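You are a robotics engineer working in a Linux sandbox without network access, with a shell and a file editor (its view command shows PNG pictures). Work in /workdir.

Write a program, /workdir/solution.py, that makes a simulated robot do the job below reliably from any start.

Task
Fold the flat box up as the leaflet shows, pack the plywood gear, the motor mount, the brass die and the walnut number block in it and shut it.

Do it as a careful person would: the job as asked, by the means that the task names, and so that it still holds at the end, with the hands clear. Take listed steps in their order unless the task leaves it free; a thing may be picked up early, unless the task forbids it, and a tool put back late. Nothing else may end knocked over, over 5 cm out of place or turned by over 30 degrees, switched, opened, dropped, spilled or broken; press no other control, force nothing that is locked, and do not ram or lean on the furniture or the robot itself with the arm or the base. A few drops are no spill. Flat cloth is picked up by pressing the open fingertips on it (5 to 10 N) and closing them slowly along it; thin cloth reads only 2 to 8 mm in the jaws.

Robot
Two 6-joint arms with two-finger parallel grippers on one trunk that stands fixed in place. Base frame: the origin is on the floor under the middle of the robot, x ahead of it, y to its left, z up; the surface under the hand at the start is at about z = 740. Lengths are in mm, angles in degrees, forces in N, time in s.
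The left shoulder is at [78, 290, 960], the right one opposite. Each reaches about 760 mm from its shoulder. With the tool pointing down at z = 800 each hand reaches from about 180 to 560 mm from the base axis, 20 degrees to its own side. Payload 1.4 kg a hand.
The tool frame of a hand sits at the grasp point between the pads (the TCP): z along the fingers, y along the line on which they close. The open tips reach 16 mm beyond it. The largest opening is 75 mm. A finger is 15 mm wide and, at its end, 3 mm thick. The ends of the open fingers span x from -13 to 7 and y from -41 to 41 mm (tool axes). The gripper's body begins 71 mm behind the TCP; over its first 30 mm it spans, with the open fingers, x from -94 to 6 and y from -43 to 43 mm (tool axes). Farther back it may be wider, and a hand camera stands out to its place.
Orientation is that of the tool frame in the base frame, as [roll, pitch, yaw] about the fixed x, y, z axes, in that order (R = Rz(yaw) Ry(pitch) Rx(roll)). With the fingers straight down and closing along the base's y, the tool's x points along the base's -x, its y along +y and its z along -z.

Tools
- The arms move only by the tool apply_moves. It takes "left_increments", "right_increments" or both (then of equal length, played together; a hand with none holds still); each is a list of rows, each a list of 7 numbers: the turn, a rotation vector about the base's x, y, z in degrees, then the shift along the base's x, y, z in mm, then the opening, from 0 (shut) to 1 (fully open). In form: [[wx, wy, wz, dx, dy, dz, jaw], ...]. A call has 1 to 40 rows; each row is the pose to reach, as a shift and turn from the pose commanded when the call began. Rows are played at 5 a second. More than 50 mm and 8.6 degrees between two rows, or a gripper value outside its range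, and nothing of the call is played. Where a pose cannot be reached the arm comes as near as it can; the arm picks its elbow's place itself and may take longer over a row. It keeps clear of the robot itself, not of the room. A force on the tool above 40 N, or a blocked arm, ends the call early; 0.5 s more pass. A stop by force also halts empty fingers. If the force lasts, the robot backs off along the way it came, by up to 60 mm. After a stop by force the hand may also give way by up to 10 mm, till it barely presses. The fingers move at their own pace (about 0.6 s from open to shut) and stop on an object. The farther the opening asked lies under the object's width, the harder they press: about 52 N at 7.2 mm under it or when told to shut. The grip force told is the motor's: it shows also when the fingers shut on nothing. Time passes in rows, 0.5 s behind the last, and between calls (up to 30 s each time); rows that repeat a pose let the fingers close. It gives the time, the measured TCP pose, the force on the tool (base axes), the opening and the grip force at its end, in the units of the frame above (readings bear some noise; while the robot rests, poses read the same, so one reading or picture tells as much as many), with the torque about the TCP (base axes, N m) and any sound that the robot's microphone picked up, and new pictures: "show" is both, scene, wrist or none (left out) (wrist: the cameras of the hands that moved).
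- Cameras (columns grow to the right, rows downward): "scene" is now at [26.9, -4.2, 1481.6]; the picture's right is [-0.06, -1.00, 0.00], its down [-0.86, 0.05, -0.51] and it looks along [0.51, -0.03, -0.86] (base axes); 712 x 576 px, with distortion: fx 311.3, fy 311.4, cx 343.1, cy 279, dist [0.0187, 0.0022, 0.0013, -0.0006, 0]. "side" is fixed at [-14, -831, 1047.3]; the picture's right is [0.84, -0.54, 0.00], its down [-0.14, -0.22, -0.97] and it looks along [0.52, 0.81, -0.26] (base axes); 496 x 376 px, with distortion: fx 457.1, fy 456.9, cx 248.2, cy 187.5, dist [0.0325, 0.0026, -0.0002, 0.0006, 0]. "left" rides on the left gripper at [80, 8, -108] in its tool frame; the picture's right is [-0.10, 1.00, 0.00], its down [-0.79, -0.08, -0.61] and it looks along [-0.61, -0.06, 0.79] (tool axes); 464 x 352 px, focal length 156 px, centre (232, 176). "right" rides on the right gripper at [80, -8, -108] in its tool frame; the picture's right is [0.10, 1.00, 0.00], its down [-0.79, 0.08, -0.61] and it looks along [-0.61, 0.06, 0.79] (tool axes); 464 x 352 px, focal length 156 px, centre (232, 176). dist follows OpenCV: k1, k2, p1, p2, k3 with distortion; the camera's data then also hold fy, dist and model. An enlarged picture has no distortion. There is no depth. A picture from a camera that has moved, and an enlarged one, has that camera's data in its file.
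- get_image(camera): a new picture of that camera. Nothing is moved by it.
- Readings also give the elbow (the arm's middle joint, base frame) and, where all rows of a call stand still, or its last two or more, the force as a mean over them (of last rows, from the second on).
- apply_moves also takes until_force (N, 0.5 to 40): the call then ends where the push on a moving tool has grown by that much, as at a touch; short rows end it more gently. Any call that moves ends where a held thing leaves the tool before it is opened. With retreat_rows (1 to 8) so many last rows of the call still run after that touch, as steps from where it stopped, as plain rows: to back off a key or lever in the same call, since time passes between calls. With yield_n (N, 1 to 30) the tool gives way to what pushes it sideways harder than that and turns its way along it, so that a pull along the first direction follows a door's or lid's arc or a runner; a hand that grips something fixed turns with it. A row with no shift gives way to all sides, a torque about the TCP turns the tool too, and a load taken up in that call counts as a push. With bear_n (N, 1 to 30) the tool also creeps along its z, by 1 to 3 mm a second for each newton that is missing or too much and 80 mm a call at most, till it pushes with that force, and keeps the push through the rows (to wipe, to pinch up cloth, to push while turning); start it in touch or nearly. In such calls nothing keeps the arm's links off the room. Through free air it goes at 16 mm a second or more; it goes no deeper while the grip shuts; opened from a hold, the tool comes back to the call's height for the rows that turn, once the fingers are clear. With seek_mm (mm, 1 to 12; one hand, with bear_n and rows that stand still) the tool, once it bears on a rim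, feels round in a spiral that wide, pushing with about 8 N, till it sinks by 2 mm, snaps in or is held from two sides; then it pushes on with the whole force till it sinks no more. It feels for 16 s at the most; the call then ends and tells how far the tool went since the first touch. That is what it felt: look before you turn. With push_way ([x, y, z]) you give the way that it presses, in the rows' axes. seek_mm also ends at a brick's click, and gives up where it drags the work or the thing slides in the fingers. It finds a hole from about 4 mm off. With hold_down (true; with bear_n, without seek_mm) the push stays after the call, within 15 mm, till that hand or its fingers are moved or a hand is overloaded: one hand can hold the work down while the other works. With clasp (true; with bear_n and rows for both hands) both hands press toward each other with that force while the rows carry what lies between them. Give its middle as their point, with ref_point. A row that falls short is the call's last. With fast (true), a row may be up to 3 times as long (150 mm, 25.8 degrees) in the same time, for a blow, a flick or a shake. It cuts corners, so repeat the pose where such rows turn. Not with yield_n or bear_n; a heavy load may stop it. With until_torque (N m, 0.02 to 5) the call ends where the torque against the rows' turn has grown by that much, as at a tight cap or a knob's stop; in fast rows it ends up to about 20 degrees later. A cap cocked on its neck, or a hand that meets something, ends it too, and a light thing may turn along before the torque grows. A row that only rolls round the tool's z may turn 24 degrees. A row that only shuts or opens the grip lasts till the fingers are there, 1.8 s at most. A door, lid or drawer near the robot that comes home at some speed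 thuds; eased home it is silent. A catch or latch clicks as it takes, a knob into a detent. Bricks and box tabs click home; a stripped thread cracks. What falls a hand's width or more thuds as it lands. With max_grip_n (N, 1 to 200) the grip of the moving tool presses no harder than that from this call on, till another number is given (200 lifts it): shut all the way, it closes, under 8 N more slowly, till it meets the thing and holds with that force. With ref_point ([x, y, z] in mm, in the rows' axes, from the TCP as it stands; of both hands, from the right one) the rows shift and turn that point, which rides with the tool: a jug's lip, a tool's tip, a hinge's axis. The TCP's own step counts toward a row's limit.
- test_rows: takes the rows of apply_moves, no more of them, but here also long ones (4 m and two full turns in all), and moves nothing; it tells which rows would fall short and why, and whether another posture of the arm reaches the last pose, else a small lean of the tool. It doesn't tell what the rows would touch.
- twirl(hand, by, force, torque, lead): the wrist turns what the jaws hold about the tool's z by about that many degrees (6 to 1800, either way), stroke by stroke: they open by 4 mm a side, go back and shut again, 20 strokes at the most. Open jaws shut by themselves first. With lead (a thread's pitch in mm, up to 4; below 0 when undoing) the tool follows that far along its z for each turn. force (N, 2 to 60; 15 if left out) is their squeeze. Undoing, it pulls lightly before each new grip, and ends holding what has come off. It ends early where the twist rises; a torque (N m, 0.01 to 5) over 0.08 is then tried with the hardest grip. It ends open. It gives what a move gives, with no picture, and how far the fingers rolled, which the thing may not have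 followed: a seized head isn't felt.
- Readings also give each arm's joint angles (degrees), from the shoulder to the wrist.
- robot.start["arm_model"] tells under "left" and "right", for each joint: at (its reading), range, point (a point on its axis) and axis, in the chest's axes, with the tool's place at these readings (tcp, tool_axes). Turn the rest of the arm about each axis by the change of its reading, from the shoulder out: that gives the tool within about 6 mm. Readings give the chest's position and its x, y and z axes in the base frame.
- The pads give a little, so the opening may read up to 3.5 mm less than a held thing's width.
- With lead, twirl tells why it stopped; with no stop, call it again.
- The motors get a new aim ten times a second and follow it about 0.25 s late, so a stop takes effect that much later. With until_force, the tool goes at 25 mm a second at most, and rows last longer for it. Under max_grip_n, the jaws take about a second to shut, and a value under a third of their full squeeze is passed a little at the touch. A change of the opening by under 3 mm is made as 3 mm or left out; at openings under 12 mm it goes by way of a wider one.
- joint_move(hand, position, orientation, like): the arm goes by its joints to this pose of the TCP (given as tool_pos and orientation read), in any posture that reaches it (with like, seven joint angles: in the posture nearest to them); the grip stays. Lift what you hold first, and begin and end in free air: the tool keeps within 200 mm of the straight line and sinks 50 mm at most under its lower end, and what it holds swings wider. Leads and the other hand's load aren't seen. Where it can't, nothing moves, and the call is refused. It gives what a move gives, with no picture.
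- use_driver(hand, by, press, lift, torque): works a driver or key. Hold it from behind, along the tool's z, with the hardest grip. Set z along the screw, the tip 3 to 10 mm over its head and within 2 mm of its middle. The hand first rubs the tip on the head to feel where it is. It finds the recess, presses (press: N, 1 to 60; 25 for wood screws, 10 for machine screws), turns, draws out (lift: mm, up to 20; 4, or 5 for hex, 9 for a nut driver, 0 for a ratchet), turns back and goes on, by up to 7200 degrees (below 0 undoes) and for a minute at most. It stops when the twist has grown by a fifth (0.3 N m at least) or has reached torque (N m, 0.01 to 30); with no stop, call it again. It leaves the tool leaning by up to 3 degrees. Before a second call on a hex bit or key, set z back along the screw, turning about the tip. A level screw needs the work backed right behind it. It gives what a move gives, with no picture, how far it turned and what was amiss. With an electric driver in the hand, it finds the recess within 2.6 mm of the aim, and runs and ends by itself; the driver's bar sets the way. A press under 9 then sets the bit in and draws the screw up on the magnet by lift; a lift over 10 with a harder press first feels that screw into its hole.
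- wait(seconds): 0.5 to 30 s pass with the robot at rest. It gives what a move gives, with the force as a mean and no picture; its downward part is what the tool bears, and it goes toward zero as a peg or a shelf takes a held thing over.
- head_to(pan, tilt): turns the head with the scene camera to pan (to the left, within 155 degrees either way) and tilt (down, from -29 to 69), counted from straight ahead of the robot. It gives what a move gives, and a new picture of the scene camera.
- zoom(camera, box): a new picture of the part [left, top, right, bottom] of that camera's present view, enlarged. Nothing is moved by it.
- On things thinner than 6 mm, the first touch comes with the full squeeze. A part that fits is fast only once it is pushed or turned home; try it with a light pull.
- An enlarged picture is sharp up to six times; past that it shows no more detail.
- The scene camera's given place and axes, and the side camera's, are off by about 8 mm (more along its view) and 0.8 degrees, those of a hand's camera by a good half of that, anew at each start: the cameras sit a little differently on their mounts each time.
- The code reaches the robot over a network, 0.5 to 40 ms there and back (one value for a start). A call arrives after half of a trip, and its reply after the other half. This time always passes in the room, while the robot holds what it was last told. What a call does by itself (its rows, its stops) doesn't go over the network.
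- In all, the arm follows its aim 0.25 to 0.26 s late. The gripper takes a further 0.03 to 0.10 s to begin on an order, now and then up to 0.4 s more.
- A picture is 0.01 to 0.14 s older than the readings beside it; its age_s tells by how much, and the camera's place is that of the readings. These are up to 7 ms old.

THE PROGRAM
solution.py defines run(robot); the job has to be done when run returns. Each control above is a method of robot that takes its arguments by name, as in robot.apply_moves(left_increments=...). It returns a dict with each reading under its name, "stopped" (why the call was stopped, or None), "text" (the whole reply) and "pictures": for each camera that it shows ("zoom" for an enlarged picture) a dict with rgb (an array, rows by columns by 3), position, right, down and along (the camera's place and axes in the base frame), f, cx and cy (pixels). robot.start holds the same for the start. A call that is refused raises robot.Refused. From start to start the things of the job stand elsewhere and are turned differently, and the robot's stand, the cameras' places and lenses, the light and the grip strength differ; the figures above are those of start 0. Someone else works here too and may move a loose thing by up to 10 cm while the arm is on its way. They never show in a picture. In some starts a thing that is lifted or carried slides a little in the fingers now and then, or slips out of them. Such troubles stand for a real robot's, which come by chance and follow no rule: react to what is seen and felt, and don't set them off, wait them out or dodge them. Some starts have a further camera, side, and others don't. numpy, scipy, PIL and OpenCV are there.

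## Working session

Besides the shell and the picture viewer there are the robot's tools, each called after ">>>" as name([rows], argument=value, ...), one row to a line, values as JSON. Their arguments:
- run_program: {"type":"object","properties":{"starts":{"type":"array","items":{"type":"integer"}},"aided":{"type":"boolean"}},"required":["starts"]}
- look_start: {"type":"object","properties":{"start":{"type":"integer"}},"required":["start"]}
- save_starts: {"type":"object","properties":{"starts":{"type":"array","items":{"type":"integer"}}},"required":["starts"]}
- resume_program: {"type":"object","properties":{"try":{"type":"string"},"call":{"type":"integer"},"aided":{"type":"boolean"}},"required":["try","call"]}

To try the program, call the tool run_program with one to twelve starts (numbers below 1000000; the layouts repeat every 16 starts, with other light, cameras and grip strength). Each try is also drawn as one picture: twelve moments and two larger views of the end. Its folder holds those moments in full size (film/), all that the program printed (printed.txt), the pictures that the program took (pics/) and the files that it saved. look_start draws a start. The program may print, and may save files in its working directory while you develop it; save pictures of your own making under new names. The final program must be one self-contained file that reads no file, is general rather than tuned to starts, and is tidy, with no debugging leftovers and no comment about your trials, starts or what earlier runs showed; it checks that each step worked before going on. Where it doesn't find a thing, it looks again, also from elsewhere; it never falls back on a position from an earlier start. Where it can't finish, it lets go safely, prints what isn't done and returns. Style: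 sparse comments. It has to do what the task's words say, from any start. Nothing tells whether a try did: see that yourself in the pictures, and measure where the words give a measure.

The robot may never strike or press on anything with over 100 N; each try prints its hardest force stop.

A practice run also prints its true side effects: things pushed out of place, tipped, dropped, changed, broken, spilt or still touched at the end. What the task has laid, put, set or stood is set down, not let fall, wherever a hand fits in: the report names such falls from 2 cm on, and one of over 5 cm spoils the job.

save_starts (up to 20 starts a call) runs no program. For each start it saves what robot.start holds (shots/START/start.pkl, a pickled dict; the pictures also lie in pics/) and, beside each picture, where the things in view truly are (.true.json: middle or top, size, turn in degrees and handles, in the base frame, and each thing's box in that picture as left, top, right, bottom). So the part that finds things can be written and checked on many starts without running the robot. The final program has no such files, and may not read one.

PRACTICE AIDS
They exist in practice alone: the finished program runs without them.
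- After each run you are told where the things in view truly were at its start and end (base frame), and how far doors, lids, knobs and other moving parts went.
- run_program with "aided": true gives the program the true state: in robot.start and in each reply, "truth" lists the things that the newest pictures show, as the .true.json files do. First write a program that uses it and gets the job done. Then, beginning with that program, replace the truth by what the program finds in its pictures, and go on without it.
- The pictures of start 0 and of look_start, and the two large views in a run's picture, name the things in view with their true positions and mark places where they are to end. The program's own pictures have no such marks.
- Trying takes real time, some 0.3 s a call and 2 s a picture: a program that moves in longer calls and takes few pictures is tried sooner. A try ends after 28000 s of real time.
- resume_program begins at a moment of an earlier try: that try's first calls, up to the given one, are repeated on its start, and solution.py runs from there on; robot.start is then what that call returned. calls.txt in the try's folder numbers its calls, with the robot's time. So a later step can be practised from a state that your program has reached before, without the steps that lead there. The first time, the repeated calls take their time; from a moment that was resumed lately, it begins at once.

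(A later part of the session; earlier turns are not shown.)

```bash
cd /workdir/dev; cat survey.py
```

```text
PARTS = {'plywood gear': vec(51, 51, 18), 'motor mount': vec(56, 40, 16), 'brass die': vec(34, 34, 16),
         'walnut number block': vec(58, 36, 18)}
ROUND = 'plywood gear', 'brass die'
# Ranges of tint and hue.
PART_COLOURS = {'plywood gear': (0.3, 0.8, -0.045, 0.035), 'motor mount': (-0.18, 0.25, -0.05, 0.06),
                'brass die': (0.5, 1.6, 0.04, 0.2), 'walnut number block': (0.35, 1.1, -0.17, -0.045)}
LEAFLET, LEAFLET_SLOPE = vec(420, 335), 63


def find_table(views):
    """The table's top as a block, with x pointing away from the robot, and the walls at its other edges."""
    grid = plan_grid((450, 0), 1100, 5, TABLE_Z)
    px = views[-1].project(grid)
    table, inside = views[-1].sample(np.max([view.table for view in views], 0), px) > 0.5, views[-1].inside(px)
    labels = ndimage.label(ndimage.binary_opening(table, iterations=2))[0]
    table = (labels > 0) & (np.bincount(labels.ravel())[labels] > 200)
    rim = table & ~ndimage.binary_erosion(table)
    points, clear = grid[rim], ndimage.binary_erosion(inside, iterations=3)[rim]
    ways = turns(2, np.arange(0, 360, 0.5))[:, :, 0]
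    reach = points @ ways.T
    ends = np.quantile(reach, 0.995, 0)
    support = (np.abs(reach[clear] - ends + 3) < 6).sum(0)
    sides = support.reshape(4, -1).sum(0).argmax() + 180 * np.arange(4)
    sides = np.roll(sides, 2 - ends[sides].argmin())
    T = pose(rz(sides[0] / 2), (0, 0, TABLE_Z))
    walls = {'wall %d' % k: (pose(rz(i / 2), ways[i] * (ends[i] + 150 * (support[i] < 20))), vec(0, -2000, 0), vec(500, 2000, 2500))
             for k, i in enumerate(sides) if k != 2}
    return (T, np.r_[-ends[sides[2:]], -500], np.r_[ends[sides[:2]], 500]), walls


def find_leaflet(views, table):
    """The leaflet leans away from the robot. Gives it as a block, and the share of its outline that shows."""
    view = views[-1]
    blue = np.max([v.table for v in views], 0)
    bright = np.median(view.light[view.table > 0.5]) * 1.2
    paper = np.max([between(v.tint, -0.05, 0.3, 0.06) * (v.light > bright) for v in views], 0) * (1 - blue)
    half = LEAFLET[0] / 2
    rim = np.array([(x, 0, 0, -1) for x in np.linspace(-half, half, 22)[1:-1]]
                   + [(s * half, y, s, 0) for s in (-1, 1) for y in np.arange(10, 160, 20)])

    def scores(places, heading, off):
        R = rz(heading - 90) @ rx(LEAFLET_SLOPE)
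        inner, outer = (view.project(places[..., None, :] + (rim[:, :2] + k * rim[:, 2:]) @ R[:, :2].T) for k in (-off, off))
        return (view.sample(paper, inner) * (0.1 + view.sample(blue, outer)) - view.sample(blue, inner)).mean(-1)

    best = 0, np.degrees(np.arctan2(table[0][1, 0], table[0][0, 0])), 600, -100
    for span, cell, turn in ((500, 12, 25), (15, 3, 5)):
        grid, middle, best = plan_grid(best[2:], span, cell, TABLE_Z).reshape(-1, 3), best[1], (-np.inf,)
        for heading in middle + np.linspace(-turn, turn, 11):
            score = scores(grid, heading, cell + 3)
            best = max(best, (score.max(), heading, *grid[score.argmax(), :2]))
    T = pose(rz(best[1] - 90) @ rx(LEAFLET_SLOPE), (*best[2:], TABLE_Z))
    return (T, vec(-half, 0, -150), vec(half, LEAFLET[1], 0)), best[0]


def find_things(view, table, known):
    """Low blocks round the small, coloured things on the table, apart from the outlines that are known."""
    mask = np.zeros(view.size[::-1], np.uint8)
    for corners in known:
        view.fill(mask, corners, 1)
    grid = plan_grid((450, 0), 900, 3, TABLE_Z)
    px = view.project(grid)
    coloured = (np.abs(view.tint) > 0.25) | (view.hue > 0.1)
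    other = view.sample(coloured * (1 - view.table), px) > 0.5
    other &= (block_gap(apply(inv(table[0]), grid), *table[1:]) < -10) & ~ndimage.binary_dilation(view.sample(mask, px), iterations=5)
    labels = ndimage.label(ndimage.binary_opening(ndimage.binary_fill_holes(other), iterations=3))[0]
    things = []
    for number, window in enumerate(ndimage.find_objects(labels), 1):
        centre, size, turn = cv2.minAreaRect(np.float32(grid[window][labels[window] == number][:, :2]))
        if max(size) < 190:
            things.append((pose(rz(turn), (*centre, TABLE_Z)), -vec(*size, 0) / 2, vec(*size, 64) / 2))
    return things


def top_of(block):
    T, low, high = block
    return apply(T, [(x, y, high[2]) for x, y in (low[:2], (high[0], low[1]), high[:2], (low[0], high[1]))])


def is_gone(view, block):
    """Whether the bare table shows where something lay."""
    T, low, high = block
    points = plan_grid((0, 0), 0.6 * high[:2], 3, high[2] / 2).reshape(-1, 3)
    return view.sample(view.table, view.project(apply(T, points))).mean() > 0.6


def part_face(name, points):
    """How much of its colour a part's top face has at these points of its own plane."""
    x, y = np.abs(points[..., 0]), np.abs(points[..., 1])
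    radius, half = np.hypot(x, y), PARTS[name] / 2
    if name == 'plywood gear':
        depth = np.minimum(22.4 + 3.2 * np.clip(2 * np.cos(16 * np.arctan2(y, x)), -1, 1) - radius, radius - 4)
    elif name == 'brass die':
        depth = half[0] - radius
    else:
        depth = np.minimum(half[0] - x, half[1] - y)
        depth = np.minimum(depth, radius - 11 if name == 'motor mount' else np.maximum(np.maximum(x - 20, y - 5), 0.2))
    return np.clip(depth / 2 + 0.5, 0, 1)


def find_part(view, name, centre, span, floor=TABLE_Z):
    """The pose of a part's underside within span of a place, and how well it matches (1 at best)."""
    size, colours = PARTS[name], PART_COLOURS[name]
    like = between(view.tint, *colours[:2], 0.1) * between(view.hue, *colours[2:], 0.025)
    best = 0, 0, *centre[:2]
    step = {'plywood gear': 4.5, 'brass die': 180}.get(name, 12)
    yaws, lean = np.arange(0, 22 if name == 'plywood gear' else 180, step), np.zeros(2)
    for span, cell in ((span, 2), (6, 1)):
        patch = plan_grid((0, 0), np.hypot(*size[:2]) / 2 + 3, cell, 0)
        grid = plan_grid(best[2:], span + patch.max(), cell, floor + size[2])
        px = view.project(grid)
        light = view.sample(view.light, px) + 1
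        image = view.sample(like, px) * light / cv2.dilate(cv2.blur(light, (5, 5)), np.ones((24 // cell,) * 2, np.uint8))
        best = (-np.inf,)
        for yaw in yaws:
            top, *sides = (part_face(name, (patch - np.r_[k * lean, 0]) @ rz(yaw)) for k in (0, 0.3, 0.6, 0.9))
            template = np.float32(np.maximum(top, 0.4 * np.max(sides, 0)))
            score = cv2.matchTemplate(image, template, cv2.TM_CCOEFF_NORMED)
            score *= np.clip(cv2.matchTemplate(image, template, cv2.TM_CCORR) / template.sum() / 0.4, 0, 1)
            i, j = np.unravel_index(score.argmax(), score.shape)
            best = max(best, (score[i, j], yaw, *grid[i + len(patch) // 2, j + len(patch) // 2, :2]))
        ray = view.T[:3, 3] - (*best[2:], floor + size[2])
        yaws, lean = best[1] + np.linspace(-0.7, 0.7, 9) * step, ray[:2] / (ray[2] + size[2]) * size[2]
    return pose(rz(best[1]), (*best[2:], floor)), best[0]
```

```bash
cd /workdir/dev; ls; wc -l kin.py shape.py model.py vision.py survey.py belief.py motion.py plan.py watch.py strokes.py fold.py pack.py main.py; cat kin.py shape.py
```

```text
belief.py
build.py
calls.py
dev.py
dry.py
e1.py
e2.py
e3.py
edit.py
fold.py
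hooks.py
kin.py
lg.py
lib.py
main.py
maps.py
model.py
modules.txt
motion.py
off.py
old
olib.py
pack.py
plan.py
planview.py
r_all.py
r_short.py
replay.py
see.py
shape.py
strokes.py
survey.py
t2.py
t3.py
t4.py
vision.py
watch.py
   102 kin.py
   134 shape.py
    96 model.py
   207 vision.py
   126 survey.py
   123 belief.py
   195 motion.py
   268 plan.py
   251 watch.py
   260 strokes.py
   245 fold.py
   284 pack.py
    13 main.py
  2304 total
import re
from collections import Counter
from contextlib import suppress
from itertools import takewhile

import numpy as np
import cv2
from scipy.spatial.transform import Rotation
from scipy import ndimage

SIGN = {'left': -1.0, 'right': 1.0}
Q_LOW = np.array([-148.0, -88.0, 2.0, -88.0, 2.0, -118.0])
Q_HIGH = np.array([173.0, 118.0, 175.0, 88.0, 178.0, 118.0])
UPPER, FORE, FORE_BEND, WRIST = 264.0, 252.24, 13.76, 74.0
TCP_IN_WRIST = np.array([44.0, 0.0, 166.3])
UP = np.array([0.0, 0.0, 1.0])


def vec(*a):
    return np.array(a, float)


def unit(v):
    v = np.asarray(v, float)
    return v / np.linalg.norm(v)


def rx(a):
    c, s = np.cos(np.radians(a)), np.sin(np.radians(a))
    return np.array([[1, 0, 0], [0, c, -s], [0, s, c]])


def ry(a):
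    c, s = np.cos(np.radians(a)), np.sin(np.radians(a))
    return np.array([[c, 0, s], [0, 1, 0], [-s, 0, c]])


def rz(a):
    c, s = np.cos(np.radians(a)), np.sin(np.radians(a))
    return np.array([[c, -s, 0], [s, c, 0], [0, 0, 1]])


def rot(v):
    return cv2.Rodrigues(np.radians(np.asarray(v, float)))[0]


def rotvec(R):
    return np.degrees(Rotation.from_matrix(R).as_rotvec())


def pose(R=np.eye(3), p=(0, 0, 0)):
    T = np.eye(4)
    T[:3, :3] = R
    T[:3, 3] = p
    return T


def inv(T):
    return pose(T[:3, :3].T, -T[:3, :3].T @ T[:3, 3])


def apply(T, p):
    return np.asarray(p, float) @ T[:3, :3].T + T[:3, 3]


def arm_root(side):
    return vec(60.0, -300.0 * SIGN[side], 960.0)


def chain(side, q):
    """Shoulder, elbow, wrist pitch joint, wrist centre and the tool's pose."""
    s = SIGN[side]
    Z = rz(s * q[0])
    shoulder = arm_root(side) + 20 * Z[:, 0]
    elbow = shoulder + UPPER * (Z @ ry(q[1]))[:, 2]
    pitch = elbow + FORE * (Z @ ry(q[1] + q[2] - FORE_BEND))[:, 2]
    A = Z @ ry(q[1] + q[2] + q[3])
    wrist = pitch + WRIST * A[:, 2]
    R = A @ rx(s * (q[4] - 90)) @ rz(s * q[5])
    return shoulder, elbow, pitch, wrist, pose(R, wrist + R @ TCP_IN_WRIST)


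def fk(side, q):
    return chain(side, q)[4]


def ik(side, T):
    """Joint angles, and how far the nearest joint is from its end (below 0: out of reach)."""
    s = SIGN[side]
    w = T[:3, 3] - T[:3, :3] @ TCP_IN_WRIST - arm_root(side)
    phi = np.degrees(np.arctan2(w[1], w[0]))
    M = rz(-phi) @ T[:3, :3]
    a = np.arctan2(M[0, 2], M[2, 2]) % (2 * np.pi)
    c = -np.degrees(np.arcsin(np.clip(M[1, 2], -1, 1)))
    d = np.degrees(np.arctan2(M[1, 0], M[1, 1]))
    r, h = np.hypot(w[0], w[1]) - 20 - WRIST * np.sin(a), w[2] - WRIST * np.cos(a)
    span = np.hypot(r, h)
    bend = np.arccos(np.clip((span ** 2 - UPPER ** 2 - FORE ** 2) / (2 * UPPER * FORE), -1, 1))
    q2 = np.degrees(np.arctan2(r, h) - np.arctan2(FORE * np.sin(bend), UPPER + FORE * np.cos(bend)))
    q3 = np.degrees(bend) + FORE_BEND
    q = vec(s * phi, q2, q3, np.degrees(a) - q2 - q3, 90 + s * c, s * d)
    return q, min((q - Q_LOW).min(), (Q_HIGH - q).min(), UPPER + FORE - span)


TRUNK, NECK = (vec(-80, -430, 790), vec(160, 430, 850)), (vec(-90, -40, 850), vec(-5, 40, 1600))
ARM_BASE = vec(5, 245, 850), vec(115, 355, 1010)
TIP = vec(0, 0, 16)
DOWN = ry(180)
STIFFNESS = vec(1.15, 1.3, 1.25, 0.25, 0.22, 0.18)
# Balls (x, y, z, radius) in the tool's frame; a finger's y counts from its pad.
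FINGER_BALLS = np.array([
    (3.5, 1, 13.5, 2.5), (-3, 1, 13.5, 2.5), (2, 2, 3, 4), (-13, 2, 1, 4), (1, 3, -12, 5), (-14, 3, -12, 5),
    (-28, 3, -13, 5), (-1, 6, -28, 8), (-22, 6, -28, 8), (-44, 5, -28, 7), (-3, 12, -49, 12), (-28, 12, -49, 12),
    (-52, 10, -47, 11), (-72, 8, -47, 9), (-90, 8, -51, 8)], float)
BODY_BALLS = np.array([(x, y, -76, 16) for x in (-6, -44, -82) for y in (-32, 0, 32)]
                      + [(-44, 0, z, 33) for z in (-105, -135, -165)]
                      + [(x, 0, -121, 10) for x in (5, 25, 45, 65)] + [(88, 0, -118, 27)], float)
RADII = np.r_[FINGER_BALLS[:, 3], FINGER_BALLS[:, 3], BODY_BALLS[:, 3], 35, 35, 40, 45, 40, 38, 38, 38, 52, 40, 40]
IS_FINGER = np.arange(len(RADII)) < 2 * len(FINGER_BALLS)
IS_TIP = IS_FINGER & (RADII < 4.5)
HAND = np.arange(len(RADII)) < 2 * len(FINGER_BALLS) + len(BODY_BALLS)
SHUT_FINGERS = np.array([(x, s * np.interp(d, (0, 28, 72), (2.7, 5, 23) if x > 0 else (2.7, 5, 14)), -d)
                         for d in np.arange(0, 56, 2.0) for x in (6, -5 - d) for s in (-1, 1)])


def turns(axis, degrees):
    a = np.radians(np.asarray(degrees, float))
    R = np.zeros(a.shape + (3, 3))
    i, j = (axis + 1) % 3, (axis + 2) % 3
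    R[..., axis, axis], R[..., i, i], R[..., j, j], R[..., j, i], R[..., i, j] = 1, np.cos(a), np.cos(a), np.sin(a), -np.sin(a)
    return R


def poses_of(R, p):
    T = np.zeros(np.broadcast_shapes(R.shape[:-2], np.shape(p)[:-1]) + (4, 4))
    T[..., :3, :3], T[..., :3, 3], T[..., 3, 3] = R, p, 1
    return T


def tip_poses(R, tip):
    """Tool poses with these orientations whose fingertips lie at these points."""
    return poses_of(R, tip - R @ TIP)


def lifted(T, d):
    T = np.array(T)
    T[..., :3, 3] += d
    return T


def many_ik(side, T):
    """Like ik, for an array of poses."""
    s, R = SIGN[side], T[..., :3, :3]
    w = T[..., :3, 3] - R @ TCP_IN_WRIST - arm_root(side)
    phi = np.degrees(np.arctan2(w[..., 1], w[..., 0]))
    M = turns(2, -phi) @ R
    a = np.arctan2(M[..., 0, 2], M[..., 2, 2]) % (2 * np.pi)
    c = -np.degrees(np.arcsin(np.clip(M[..., 1, 2], -1, 1)))
    d = np.degrees(np.arctan2(M[..., 1, 0], M[..., 1, 1]))
    r, h = np.hypot(w[..., 0], w[..., 1]) - 20 - WRIST * np.sin(a), w[..., 2] - WRIST * np.cos(a)
    bend = np.arccos(np.clip((r * r + h * h - UPPER ** 2 - FORE ** 2) / (2 * UPPER * FORE), -1, 1))
    q2 = np.degrees(np.arctan2(r, h) - np.arctan2(FORE * np.sin(bend), UPPER + FORE * np.cos(bend)))
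    q3 = np.degrees(bend) + FORE_BEND
    return np.stack([s * phi, q2, q3, np.degrees(a) - q2 - q3, 90 + s * c, s * d], -1)


def joint_room(q):
    """Degrees to the nearest end of a joint's range, or to a stretched elbow."""
    return np.minimum(np.minimum(q - Q_LOW, Q_HIGH - q).min(-1), (q[..., 2] - 30) / 2)


def links(side, q):
    """Each joint's place and the axes of the link behind it, for an array of joint angles."""
    s = SIGN[side]
    Z = turns(2, s * q[..., 0])
    shoulder = arm_root(side) + 20 * Z[..., 0]
    elbow = shoulder + UPPER * (Z @ turns(1, q[..., 1]))[..., 2]
    F = Z @ turns(1, q[..., 1] + q[..., 2])
    pitch = elbow + 245 * F[..., 2] - 60 * F[..., 0]
    A = Z @ turns(1, q[..., 1] + q[..., 2] + q[..., 3])
    R = A @ turns(0, s * (q[..., 4] - 90)) @ turns(2, s * q[..., 5])
    return shoulder, elbow, pitch, pitch + WRIST * A[..., 2], F, A, R


def compliance(side, q):
    """Degrees that each soft joint gives for a force (N) and a torque (N m) at the fingertips."""
    shoulder, elbow, pitch, wrist, _, A, R = links(side, q)
    tip, s = wrist + R @ (TCP_IN_WRIST + TIP), SIGN[side]
    joints = [(arm_root(side), s * UP + 0 * tip), (shoulder, A[..., 1]), (elbow, A[..., 1]), (pitch, A[..., 1]),
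              (wrist, s * A[..., 0]), (wrist, s * R[..., 2])]
    return np.stack([np.concatenate([np.cross(axis, tip - p) / 1000, axis], -1) for p, axis in joints], -2) / STIFFNESS[:, None]


def deflection(side, q, force):
    return (compliance(side, q)[..., :3] @ force[..., None])[..., 0]


def hand_balls(T, opening):
    """Centres of the balls that stand for a hand."""
    finger = FINGER_BALLS[:, :3]
    local = np.r_[finger, finger * (1, -1, 1), BODY_BALLS[:, :3]]
    spread = np.outer(np.r_[np.ones(len(finger)), -np.ones(len(finger)), np.zeros(len(BODY_BALLS))], (0, 0.5, 0))
    return T[..., None, :3, 3] + (local + np.asarray(opening, float)[..., None, None] * spread) @ np.swapaxes(T[..., :3, :3], -1, -2)


def arm_balls(side, q, opening):
    shoulder, elbow, pitch, wrist, F, A, R = links(side, q)
    hand = hand_balls(tip_poses(R, wrist + R @ (TCP_IN_WRIST + TIP)), opening)
    rest = [wrist - 48 * A[..., 0], wrist - 70 * A[..., 0], (wrist + pitch) / 2 - 30 * A[..., 0]]
    rest += [pitch - k * F[..., 2] for k in (0, 45, 90, 135, 180)]
    rest += [elbow - 25 * F[..., 0], 0.7 * elbow + 0.3 * shoulder, 0.4 * elbow + 0.6 * shoulder]
    return np.concatenate([hand, np.stack(rest, -2)], -2)


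def block_gap(points, low, high):
    d = np.maximum(low - points, points - high)
    out = np.maximum(d, 0)
    return np.sqrt(np.einsum('...i,...i', out, out)) + np.minimum(np.maximum(np.maximum(d[..., 0], d[..., 1]), d[..., 2]), 0)


def seen_from(T, points):
    return (points - T[..., None, :3, 3]) @ T[..., :3, :3]


def body_gap(balls):
    """How far an arm is from the robot's fixed parts, and its hand from its own upper arm."""
    fixed = np.minimum(block_gap(balls, *TRUNK), block_gap(balls, *NECK)) - RADII
    bases = block_gap(np.abs(balls[..., :-3, :]), *ARM_BASE) - RADII[:-3]
    bulky = HAND & ~IS_FINGER
    upper = np.linalg.norm(balls[..., bulky, None, :] - balls[..., None, -3:, :], axis=-1) - RADII[bulky, None] - RADII[-3:]
    return np.minimum(np.minimum(fixed.min(-1), bases.min(-1)), upper.min((-1, -2)))


def arms_gap(a, b):
    square = (a * a).sum(-1)[..., :, None] + (b * b).sum(-1)[..., None, :] - 2 * a @ np.swapaxes(b, -1, -2)
    return (np.sqrt(np.maximum(square, 0)) - RADII - RADII[:, None]).min((-1, -2))
```

```bash
cd /workdir/dev; cat motion.py plan.py
```

```text
class Trouble(Exception):
    pass


class Mishap(Trouble):
    """A step went wrong, but can be tried again."""


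def blend(A, B, t):
    return pose(rot(rotvec(B[:3, :3] @ A[:3, :3].T) * t) @ A[:3, :3], A[:3, 3] * (1 - t) + B[:3, 3] * t)


def strides(A, B, mm, degrees):
    return max(np.linalg.norm(B[:3, 3] - A[:3, 3]) / mm, np.linalg.norm(rotvec(B[:3, :3] @ A[:3, :3].T)) / degrees)


def line(A, B, mm, degrees, least=1):
    n = int(np.ceil(max(strides(A, B, mm, degrees), least, 1)))
    return [blend(A, B, (i + 1) / n) for i in range(n)]


def measured_pose(reading, side):
    return pose(Rotation.from_euler('xyz', reading[side + '_orientation'], degrees=True).as_matrix(), reading[side + '_tool_pos'])


class Arm:
    """Keeps the commanded pose and learns how far each joint trails it through friction."""
    most_lean, in_step = 7.5, True

    def __init__(self, side, belief, reading):
        self.side, self.belief = side, belief
        self.read(reading)
        self.restart()
        self.command = measured_pose(reading, side)
        self.weights = np.array([np.diag([2.0, 60.0, 4.0])] * 6)
        self.sums = np.array([W @ (band, slope, 0) for W, band, slope in
                              zip(self.weights, (0.3, 1.3, 1.1, 1.1, 0.8, 0.7), (0, 0.12, 0.2, 0, 0, 0))])

    def read(self, reading):
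        self.q = np.delete(np.array(reading[self.side + '_joint angles'], float), 2)
        self.width = reading[self.side + '_gripper_width']

    def restart(self):
        self.aim, self.way, self.jaw = self.q.copy(), np.zeros(6), min(self.width / 75, 1)
        self.push, self.load = np.zeros(3), np.zeros(6)

    def lag(self):
        return self.q - ik(self.side, self.command)[0]

    def features(self, q, way):
        return np.c_[-way, -way * joint_loads(self.side, q), np.ones(6)]

    def expected_lag(self, q, way):
        return (self.features(q, way) * np.linalg.solve(self.weights, self.sums[..., None])[..., 0]).sum(1)

    def learn(self, moved):
        self.in_step &= np.abs((self.lag() - self.expected_lag(self.q, self.way)) * moved).max() < 2.5
        for j, (f, lag) in enumerate(zip(self.features(self.q, self.way), self.lag())):
            if moved[j] and self.in_step:
                self.weights[j] += 4 * np.outer(f, f)
                self.sums[j] += 4 * f * lag

    def tool(self):
        return true_tool(self.side, self.belief[self.side], self.q, self.lag())

    def aimed(self):
        return true_tool(self.side, self.belief[self.side], self.aim, -self.way)

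    def joints(self, T, way=np.zeros(6)):
        q = ik(self.side, T)[0]
        for _ in range(3):
            q = ik(self.side, T @ inv(true_tool(self.side, self.belief[self.side], q, -way)) @ fk(self.side, q))[0]
        return q

    def insist(self, goal, limit, upward=True):
        """Leans harder toward a pose, up to this force. Gives how far the fingertips are from it."""
        give = compliance(self.side, self.aim)[:, :3]
        error = apply(goal, TIP) - apply(self.tool(), TIP)
        if error[2] > 0 and not upward:
            self.load[2] = error[2] = 0
        distance = np.linalg.norm(error) + 1e-6
        softness = 1000 * (give.T * STIFFNESS) @ np.radians(give) + 0.7 * np.eye(3)
        self.load[:3] += np.linalg.solve(softness, error) * max(1 - 1.5 / distance, 0)
        self.load /= max(1, np.linalg.norm(self.load) / limit, np.abs(give @ self.load[:3]).max() / self.most_lean)
        return distance

    def commands(self, path, pushes):
        """For each true pose, what to command so that the tips get there despite friction, and push as asked."""
        commands, self.run = [], np.zeros(6)
        for T, push in zip(path, pushes):
            change = self.joints(T, self.way) - self.aim
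            way = np.where(np.abs(change) > 0.08, np.sign(change), self.way)
            self.run = np.where(way == self.way, self.run, 0) + np.abs(change)
            self.way, self.aim, self.push = way, self.joints(T, way), push
            lean = compliance(self.side, self.aim) @ (self.load + np.r_[push, 0, 0, 0])
            q = self.aim - self.expected_lag(self.aim, way) + lean / max(1, np.abs(lean).max() / self.most_lean)
            q = np.clip(q, Q_LOW + 1.5, Q_HIGH - 1.5)
            q[2] = max(q[2], FORE_BEND + 3)
            commands.append(fk(self.side, q))
        return commands


class Rig:
    """The robot, with poses given and told as they truly are."""
    carried, clicks = None, 0

    def __init__(self, robot):
        self.robot = robot
        self.gains = {name: colour_gains(name, robot.start['pictures'][name]) for name in ('scene', 'left', 'right')}
        self.belief = Belief()
        self.arms = {side: Arm(side, self.belief, robot.start) for side in SIGN}
        self.reply = robot.start

    def view(self, name, picture):
        view = View(picture, self.gains[name])
        view.name = name
        if name in SIGN:
            view.q, view.lag = self.arms[name].q, self.arms[name].lag()
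        view.T = self.belief.camera(view, self.belief[name])
        return view

    def picture(self, name):
        return self.view(name, self.robot.get_image(camera=name)['pictures'][name])

    def zoomed(self, name, box):
        return self.view(name, self.robot.zoom(camera=name, box=[int(b) for b in box])['pictures']['zoom'])

    def play(self, paths, jaws=None, pushes=None, free=False, **options):
        """Runs true tool poses, five a second. A jaw is one opening or one for each pose."""
        count = max(len(path) for path in paths.values())
        padded = lambda items: list(items) + [items[-1]] * (count - len(items))
        steps = {}
        for side, path in paths.items():
            arm = self.arms[side]
            openings = padded(np.atleast_1d((jaws or {}).get(side, arm.jaw)))
            forces = padded(np.atleast_2d((pushes or {}).get(side, np.zeros(3))))
            steps[side] = list(zip(arm.commands(padded(path), forces), openings))
        for _ in range(12):
            steps = self.send(self.short_rows(steps), options)
            if not steps:
                break
        if free:
            for side in paths:
                self.arms[side].learn(self.arms[side].run > 2.5)

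    def settle(self, side):
        """Makes the pose that a hand has got to its commanded one."""
        arm = self.arms[side]
        arm.command = measured_pose(self.reply, side)
        with suppress(self.robot.Refused):
            self.reply = self.robot.joint_move(hand=side, position=self.reply[side + '_tool_pos'], orientation=self.reply[side + '_orientation'])
            arm.in_step = True
        arm.read(self.reply)
        arm.restart()

    def short_rows(self, steps):
        rows = {side: [(self.arms[side].command, None)] for side in steps}
        for step in zip(*steps.values()):
            last = [items[-1][0] for items in rows.values()]
            n = max(1, int(np.ceil(max(strides(A, B, 48, 8.3) for A, (B, _) in zip(last, step)))))
            for items, A, (B, jaw) in zip(rows.values(), last, step):
                items += [(blend(A, B, (k + 1) / n), jaw) for k in range(n)]
        return {side: items[1:] for side, items in rows.items()}

    def send(self, rows, options):
        """Plays as many rows as fit in a call and gives those that are left. Card that yields between the jaws
        is reported as lost; that only interrupts a move, unless a part is being carried."""
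        arguments, done = {}, 40
        for side, items in rows.items():
            arm = self.arms[side]
            R, p = arm.command[:3, :3], arm.command[:3, 3]
            arguments[side + '_increments'] = [np.r_[rotvec(T[:3, :3] @ R.T), T[:3, 3] - p, jaw].tolist() for T, jaw in items[:done]]
            arm.command, arm.jaw = items[:done][-1]
        self.reply = self.robot.apply_moves(**arguments, **options)
        for arm in self.arms.values():
            arm.read(self.reply)
        stop = self.reply['stopped']
        self.clicks += len(re.findall('click', self.reply['text']))
        if not stop and 'out of reach' in self.reply['text']:
            for side in rows:
                self.settle(side)
            raise Mishap('a pose is out of reach')
        if not stop:
            return {side: items[done:] for side, items in rows.items() if items[done:]}
        wanted = {side: rows.get(side) or [(arm.command, arm.jaw)] for side, arm in self.arms.items()}
        for side, arm in self.arms.items():
            arm.command, arm.in_step = measured_pose(self.reply, side), False
        if self.carried or 'left the tool' not in stop:
            for arm in self.arms.values():
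                arm.restart()
            raise Mishap(stop)
        done, count = int(re.search(r'\d+', stop + '1').group()) - 1, max(map(len, wanted.values()))
        return {side: (items + items[-1:] * count)[min(done, count - 1):count] for side, items in wanted.items()}


PANEL_BOUNDS = {name: (outline(name, -CARD / 2).min(0), outline(name, CARD / 2).max(0)) for name in PANELS}
PARKS = [vec(a, b, c, d, 90, 0) for a in (-5, -25, -45, -70) for b, c, d in ((5, 95, 65), (-20, 90, 70))]


def table_slack(balls, part=np.s_[:]):
    """Clearance beyond what is needed, in mm, as in the two below."""
    height = balls[..., 2] - RADII[part] - TABLE_Z
    return np.where(IS_TIP[part], 8 * (height + 2.5), np.where(IS_FINGER[part], 4 * height, height - 10)).min(-1)


def box_slack(balls, panels, touched=(), part=np.s_[:], keen=4):
    slack = 99
    for name, T in panels.items():
        gap = block_gap(seen_from(T, balls), *PANEL_BOUNDS[name]) - RADII[part]
        near = 99 if name in touched else keen * (gap - 0.5)
        slack = np.minimum(slack, np.where(IS_FINGER[part], near, gap - 5).min(-1))
    return slack


def card_gap(points, panels):
    return np.min([block_gap(apply(inv(T), points), *PANEL_BOUNDS[name]) for name, T in panels.items()], 0)


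def shapes_of(angles, changes):
    """Each panel's poses in the box's frame, for a list of changes to the angles."""
    series = {name: np.array([change.get(name, angles.get(name, 0)) for change in changes]) for name in CREASES}
    return panel_poses(np.tile(np.eye(4), (len(changes), 1, 1)), series)


class Stroke:
    """Ways of doing one thing with one hand, in the box's frame: tool poses [way, step], and for
    each step the opening, the downward push and the box's shape. Ways that foul the box are dropped."""

    def __init__(self, T, opening, shapes, press=0.0, touched=(), cost=0.0):
        self.opening, self.press = (np.broadcast_to(a, T.shape[1]).astype(float) for a in (opening, press))
        self.shapes = shapes
        balls = hand_balls(T, self.opening)
        slack = np.minimum(table_slack(balls + FLOOR_Z * UP, HAND), box_slack(balls, shapes, touched, HAND)).min(1)
        keep = slack > 0
        self.T, self.slack, self.cost = T[keep], slack[keep], np.broadcast_to(cost, len(T))[keep]


class Way:
    """One of a stroke's ways, by one hand."""

    def __init__(self, stroke, side, index, score, q, balls):
        self.side, self.score, self.q, self.balls = side, score, q, balls
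        self.T, self.opening, self.pushes = stroke.T[index], stroke.opening, -np.outer(stroke.press, UP)


class Room:
    """What stands round the box, as blocks (pose, low corner, high corner)."""

    def __init__(self):
        self.blocks, self.table = {}, None
        self.doubt, self.chance = 0, np.random.default_rng(5)

    def inset(self, points):
        """How far inside the table's edge these points lie."""
        return -block_gap(apply(inv(self.table[0]), points), *self.table[1:])

    def slack(self, balls, touched=()):
        slack = np.minimum(body_gap(balls) - 14, table_slack(balls))
        for name, (T, low, high) in self.blocks.items():
            gap = block_gap(seen_from(T, balls), low, high) - RADII
            near = 99 if name in touched else 2 * (gap - 3)
            slack = np.minimum(slack, np.where(IS_FINGER, near, gap - 10).min(-1))
        return slack

    def gap(self, points, but=()):
        """How far these points are from the trunk and from what stands round the box."""
        gaps = [block_gap(apply(inv(T), points), low, high) for name, (T, low, high) in self.blocks.items() if name not in but]
        return np.min(gaps + [block_gap(points, *TRUNK)], 0)

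    def ways(self, stroke, box, sides=tuple(SIGN), tried=30, touched=()):
        """A stroke's possible ways with the box at this pose, the best first; with doubt, less surely so."""
        found = []
        for side in sides:
            q = many_ik(side, box @ stroke.T)
            room = 2 * (joint_room(q).min(1) - 5)
            room[np.abs(np.diff(q, axis=1)).max((1, 2), initial=0) > 100] = -1
            slack = np.minimum(room, stroke.slack)
            bonus = 0.1 * np.minimum(room, 40) - stroke.cost - np.maximum(80 - q[..., 2].min(1), 0) / 8
            bonus += self.chance.uniform(-1.5, 1.5, len(q)) * self.doubt
            order = np.argsort(-np.minimum(slack, 12) - bonus)
            order = order[slack[order] > 0]
            if len(order) > tried:
                order = order[np.r_[np.arange(tried // 3), np.linspace(tried // 3, len(order) - 1, tried - tried // 3).astype(int)]]
            balls = arm_balls(side, q[order], stroke.opening)
            slack = np.minimum(slack[order], self.slack(balls, touched).min(1))
            order, balls, slack = order[slack > 0], balls[slack > 0], slack[slack > 0]
            slack = np.minimum(slack, box_slack(seen_from(box, balls[..., ~HAND, :]), stroke.shapes, (), ~HAND).min(1))
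            if stroke.press.any():
                driven = q[order] + deflection(side, q[order], -np.outer(stroke.press, UP))
                slack = np.minimum(slack, body_gap(arm_balls(side, driven, stroke.opening)).min(1) - 12)
                slack = np.minimum(slack, 2 * (joint_room(driven).min(1) - 3))
                slack = np.minimum(slack, self.inset(balls[:, stroke.press > 0][:, :, IS_TIP]).max(2).min(1) - 4)
            found += [Way(stroke, side, i, min(s, 12) + bonus[i], q[i], b) for i, s, b in zip(order, slack, balls) if s > 0]
        return sorted(found, key=lambda way: -way.score)

    def pair(self, ways, hold, box):
        """The best of these ways together with a way of holding by the other hand, and their score."""
        holds, best = self.ways(hold, box, sorted({OTHER[way.side] for way in ways}), 60), None
        for way in ways:
            others = [h for h in holds if h.side != way.side]
            if not others or best and way.score + others[0].score < best[0]:
                continue
            pressed = np.array([h.balls[-1] for h in others])
            gaps = arms_gap(pressed[:, None], way.balls[None, ::2]).min(1) - 24
            for other, gap in zip(others, gaps):
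                score = way.score + other.score + min(gap - 25, 0) / 2
                if gap > 0 and (not best or score > best[0]):
                    best = score, way, other
        return best

    def route(self, side, start, goal, opening, other, boxes, loaded):
        """Joint angles to pass through on a free way from start to goal, or None."""
        def slack(q):
            balls = arm_balls(side, q, opening)
            spare = np.minimum(np.minimum(self.slack(balls), box_slack(balls, boxes, keen=0.7)) - 9, arms_gap(balls, other) - 16)
            spare = np.minimum(spare, 2 * (balls[..., IS_TIP, 2].min(-1) - TABLE_Z - 25))
            if loaded:
                load = balls[..., IS_TIP, :].mean(-2) + 10 * UP
                spare = np.minimum(spare, np.minimum(self.gap(load), card_gap(load, boxes)) - 42)
            return np.minimum(spare, 4 * (joint_room(q) - 3))

        ends = np.minimum(slack(np.array([start, goal])) - 3, 0)

        def free(a, b):
            q = np.linspace(a, b, int(np.abs(b - a).max() / 2) + 2)
            floors = [least + 2 * np.maximum(np.abs(q - end).max(1) - 9, 0) for end, least in zip((start, goal), ends)]
            return (slack(q) >= np.minimum(np.minimum(*floors), 0)).all()

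        if free(start, goal):
            return [goal]
        rng = np.random.default_rng(0)
        raised = [many_ik(side, lifted(fk(side, q), (0, 0, z))) for q in (start, goal) for z in (40, 90)]
        around = [end + rng.normal(0, 1, (25, 6)) * (12, 12, 15, 20, 15, 20) for end in (start, goal, (start + goal) / 2)]
        stops = np.concatenate([raised, PARKS, *around])
        stops = stops[slack(stops) > 4]
        length = lambda a, b: np.abs((a - b) * (1.3, 1.3, 1, 0.7, 0.6, 0.4)).max()
        stops = sorted(stops, key=lambda q: length(start, q) + length(q, goal))[:40]
        firsts, lasts = [], []
        for q in stops:
            first, last = free(start, q), free(q, goal)
            if first and last:
                return [q, goal]
            firsts += [q] * int(first)
            lasts += [q] * int(last)
        for a, b in sorted(((a, b) for a in firsts for b in lasts), key=lambda ab: length(start, ab[0]) + length(*ab) + length(ab[1], goal))[:80]:
            if free(a, b):
                return [a, b, goal]


def leanings(most, count, seed=0):
    """Orientations with the fingers within so many degrees of straight down, and their tilts."""
    rng = np.random.default_rng(seed)
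    tilt, toward, yaw = most * rng.random(count) ** 0.7, rng.uniform(0, 360, count), rng.uniform(0, 360, count)
    return turns(2, toward) @ turns(1, tilt) @ turns(2, yaw - toward) @ DOWN, tilt


def hover(T, height=78):
    return lifted(T, np.maximum(height - T[..., 2, 3] - 16 * T[..., 2, 2], 30)[..., None] * UP)


class Mover(Rig):
    """Brings the hands to where they work, round whatever is in the way."""

    def __init__(self, robot):
        super().__init__(robot)
        self.room = Room()

    def balls(self, side):
        arm = self.arms[side]
        return arm_balls(side, many_ik(side, arm.aimed()), 75 * arm.jaw)

    def try_go(self, side, goal, opening):
        arm = self.arms[side]
        if not arm.in_step and not self.carried:
            self.settle(side)
        start = many_ik(side, arm.aimed())
        widest = max(opening, 75 * arm.jaw, arm.width)
        stops = self.room.route(side, start, goal, widest, self.balls(OTHER[side]), self.belief.panels(), self.carried)
        if stops is None:
            return False
        path = []
        for a, b in zip([start] + stops, stops):
            n = int(np.abs((b - a) * (1.2, 1.2, 1, 0.8, 0.8, 0.7)).max() / 5.5) + 1
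            path += [fk(side, q) for q in np.linspace(a, b, n + 1)[1:]]
        self.play({side: path + path[-1:]}, {side: opening / 75}, free=True)
        return True

    def park(self, side, clear_of=None, parks=PARKS):
        for q in parks:
            balls = arm_balls(side, q, 75)
            spare = min(self.room.slack(balls), box_slack(balls, self.belief.panels()))
            if spare > 15 and (clear_of is None or arms_gap(balls, clear_of).min() > 35):
                if self.try_go(side, q, 75 * self.arms[side].jaw):
                    return True
        return False

    def make_room(self, way):
        if arms_gap(self.balls(OTHER[way.side]), way.balls).min() < 30:
            if not self.park(OTHER[way.side], way.balls) and not (self.park(way.side) and self.park(OTHER[way.side], way.balls)):
                raise Mishap('the arms are in each other\'s way')

    def go(self, way, step=0, opening=None, alone=True):
        """Brings a hand to a pose of its way; if it works alone, the other arm may have to give way."""
        move = lambda: self.try_go(way.side, way.q[step], way.opening[step] if opening is None else opening)
        if not (move() or alone and self.park(OTHER[way.side], way.balls) and move() or self.park(way.side) and move()):
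            raise Mishap('there is no free way for the %s hand' % way.side)

    def follow(self, side, T, opening=None, pushes=None, mm=14.0, **options):
        """Passes through these poses from where the hand is, in short rows."""
        arm = self.arms[side]
        T = np.reshape(T, (-1, 4, 4))
        opening = np.broadcast_to(75 * arm.jaw if opening is None else opening, len(T))
        pushes = np.broadcast_to(np.zeros(3) if pushes is None else pushes, (len(T), 3))
        path, jaws, forces, last = [], [], [], (arm.aimed(), 75 * arm.jaw, arm.push)
        for step in zip(T, opening, pushes):
            part = line(last[0], step[0], mm, 7, (step[1] - last[1]) / 9 * last[2].any())
            path += part
            jaws += list(np.linspace(last[1], step[1], len(part) + 1)[1:] / 75)
            forces += list(np.linspace(last[2], step[2], len(part) + 1)[1:])
            last = step
        self.play({side: path}, {side: np.clip(jaws, 0, 1)}, {side: forces}, **options)

    def force(self, side, goal, opening, limit, lag, tries=4, upward=True):
        """Goes to a pose against a load, leaning harder while the hand falls behind. Gives by how much it still does."""
        for _ in range(tries):
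            self.follow(side, goal, opening, mm=10)
            behind = self.arms[side].insist(goal, limit, upward)
            if behind < lag:
                break
        return behind

    def withdraw(self):
        """Lets go and lifts whichever hand is down at the work. A part that is still held is set down first."""
        for side, arm in self.arms.items():
            arm.load, arm.most_lean = np.zeros(6), Arm.most_lean
            for _ in range(3):
                try:
                    self.let_go(side)
                    break
                except Mishap:
                    continue
        self.carried = None

    def let_go(self, side):
        arm = self.arms[side]
        if self.carried and self.carried[0] == side and arm.width > 20:
            back, self.carried = self.carried[1], None
            high = max(arm.tool()[2, 3], back[2, 3] + 75 * (strides(arm.tool(), back, 15, 30) > 1))
            self.follow(side, [lifted(T, (high - T[2, 3]) * UP) for T in (arm.tool(), back)] + [back], 0)
        T = arm.tool()
        if apply(T, TIP)[2] < TABLE_Z + 75:
            self.play({side: [T] * 3}, {side: min(arm.width + 14, 75) / 75 * (arm.width > 1)}, max_grip_n=200)
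            self.follow(side, [lifted(T, -12 * T[:3, 2]), hover(lifted(T, -16 * T[:3, 2]), FLOOR_Z + 95)])

    def leave(self):
        self.withdraw()
        for side in SIGN:
            try:
                self.park(side)
            except Mishap:
                self.withdraw()
```

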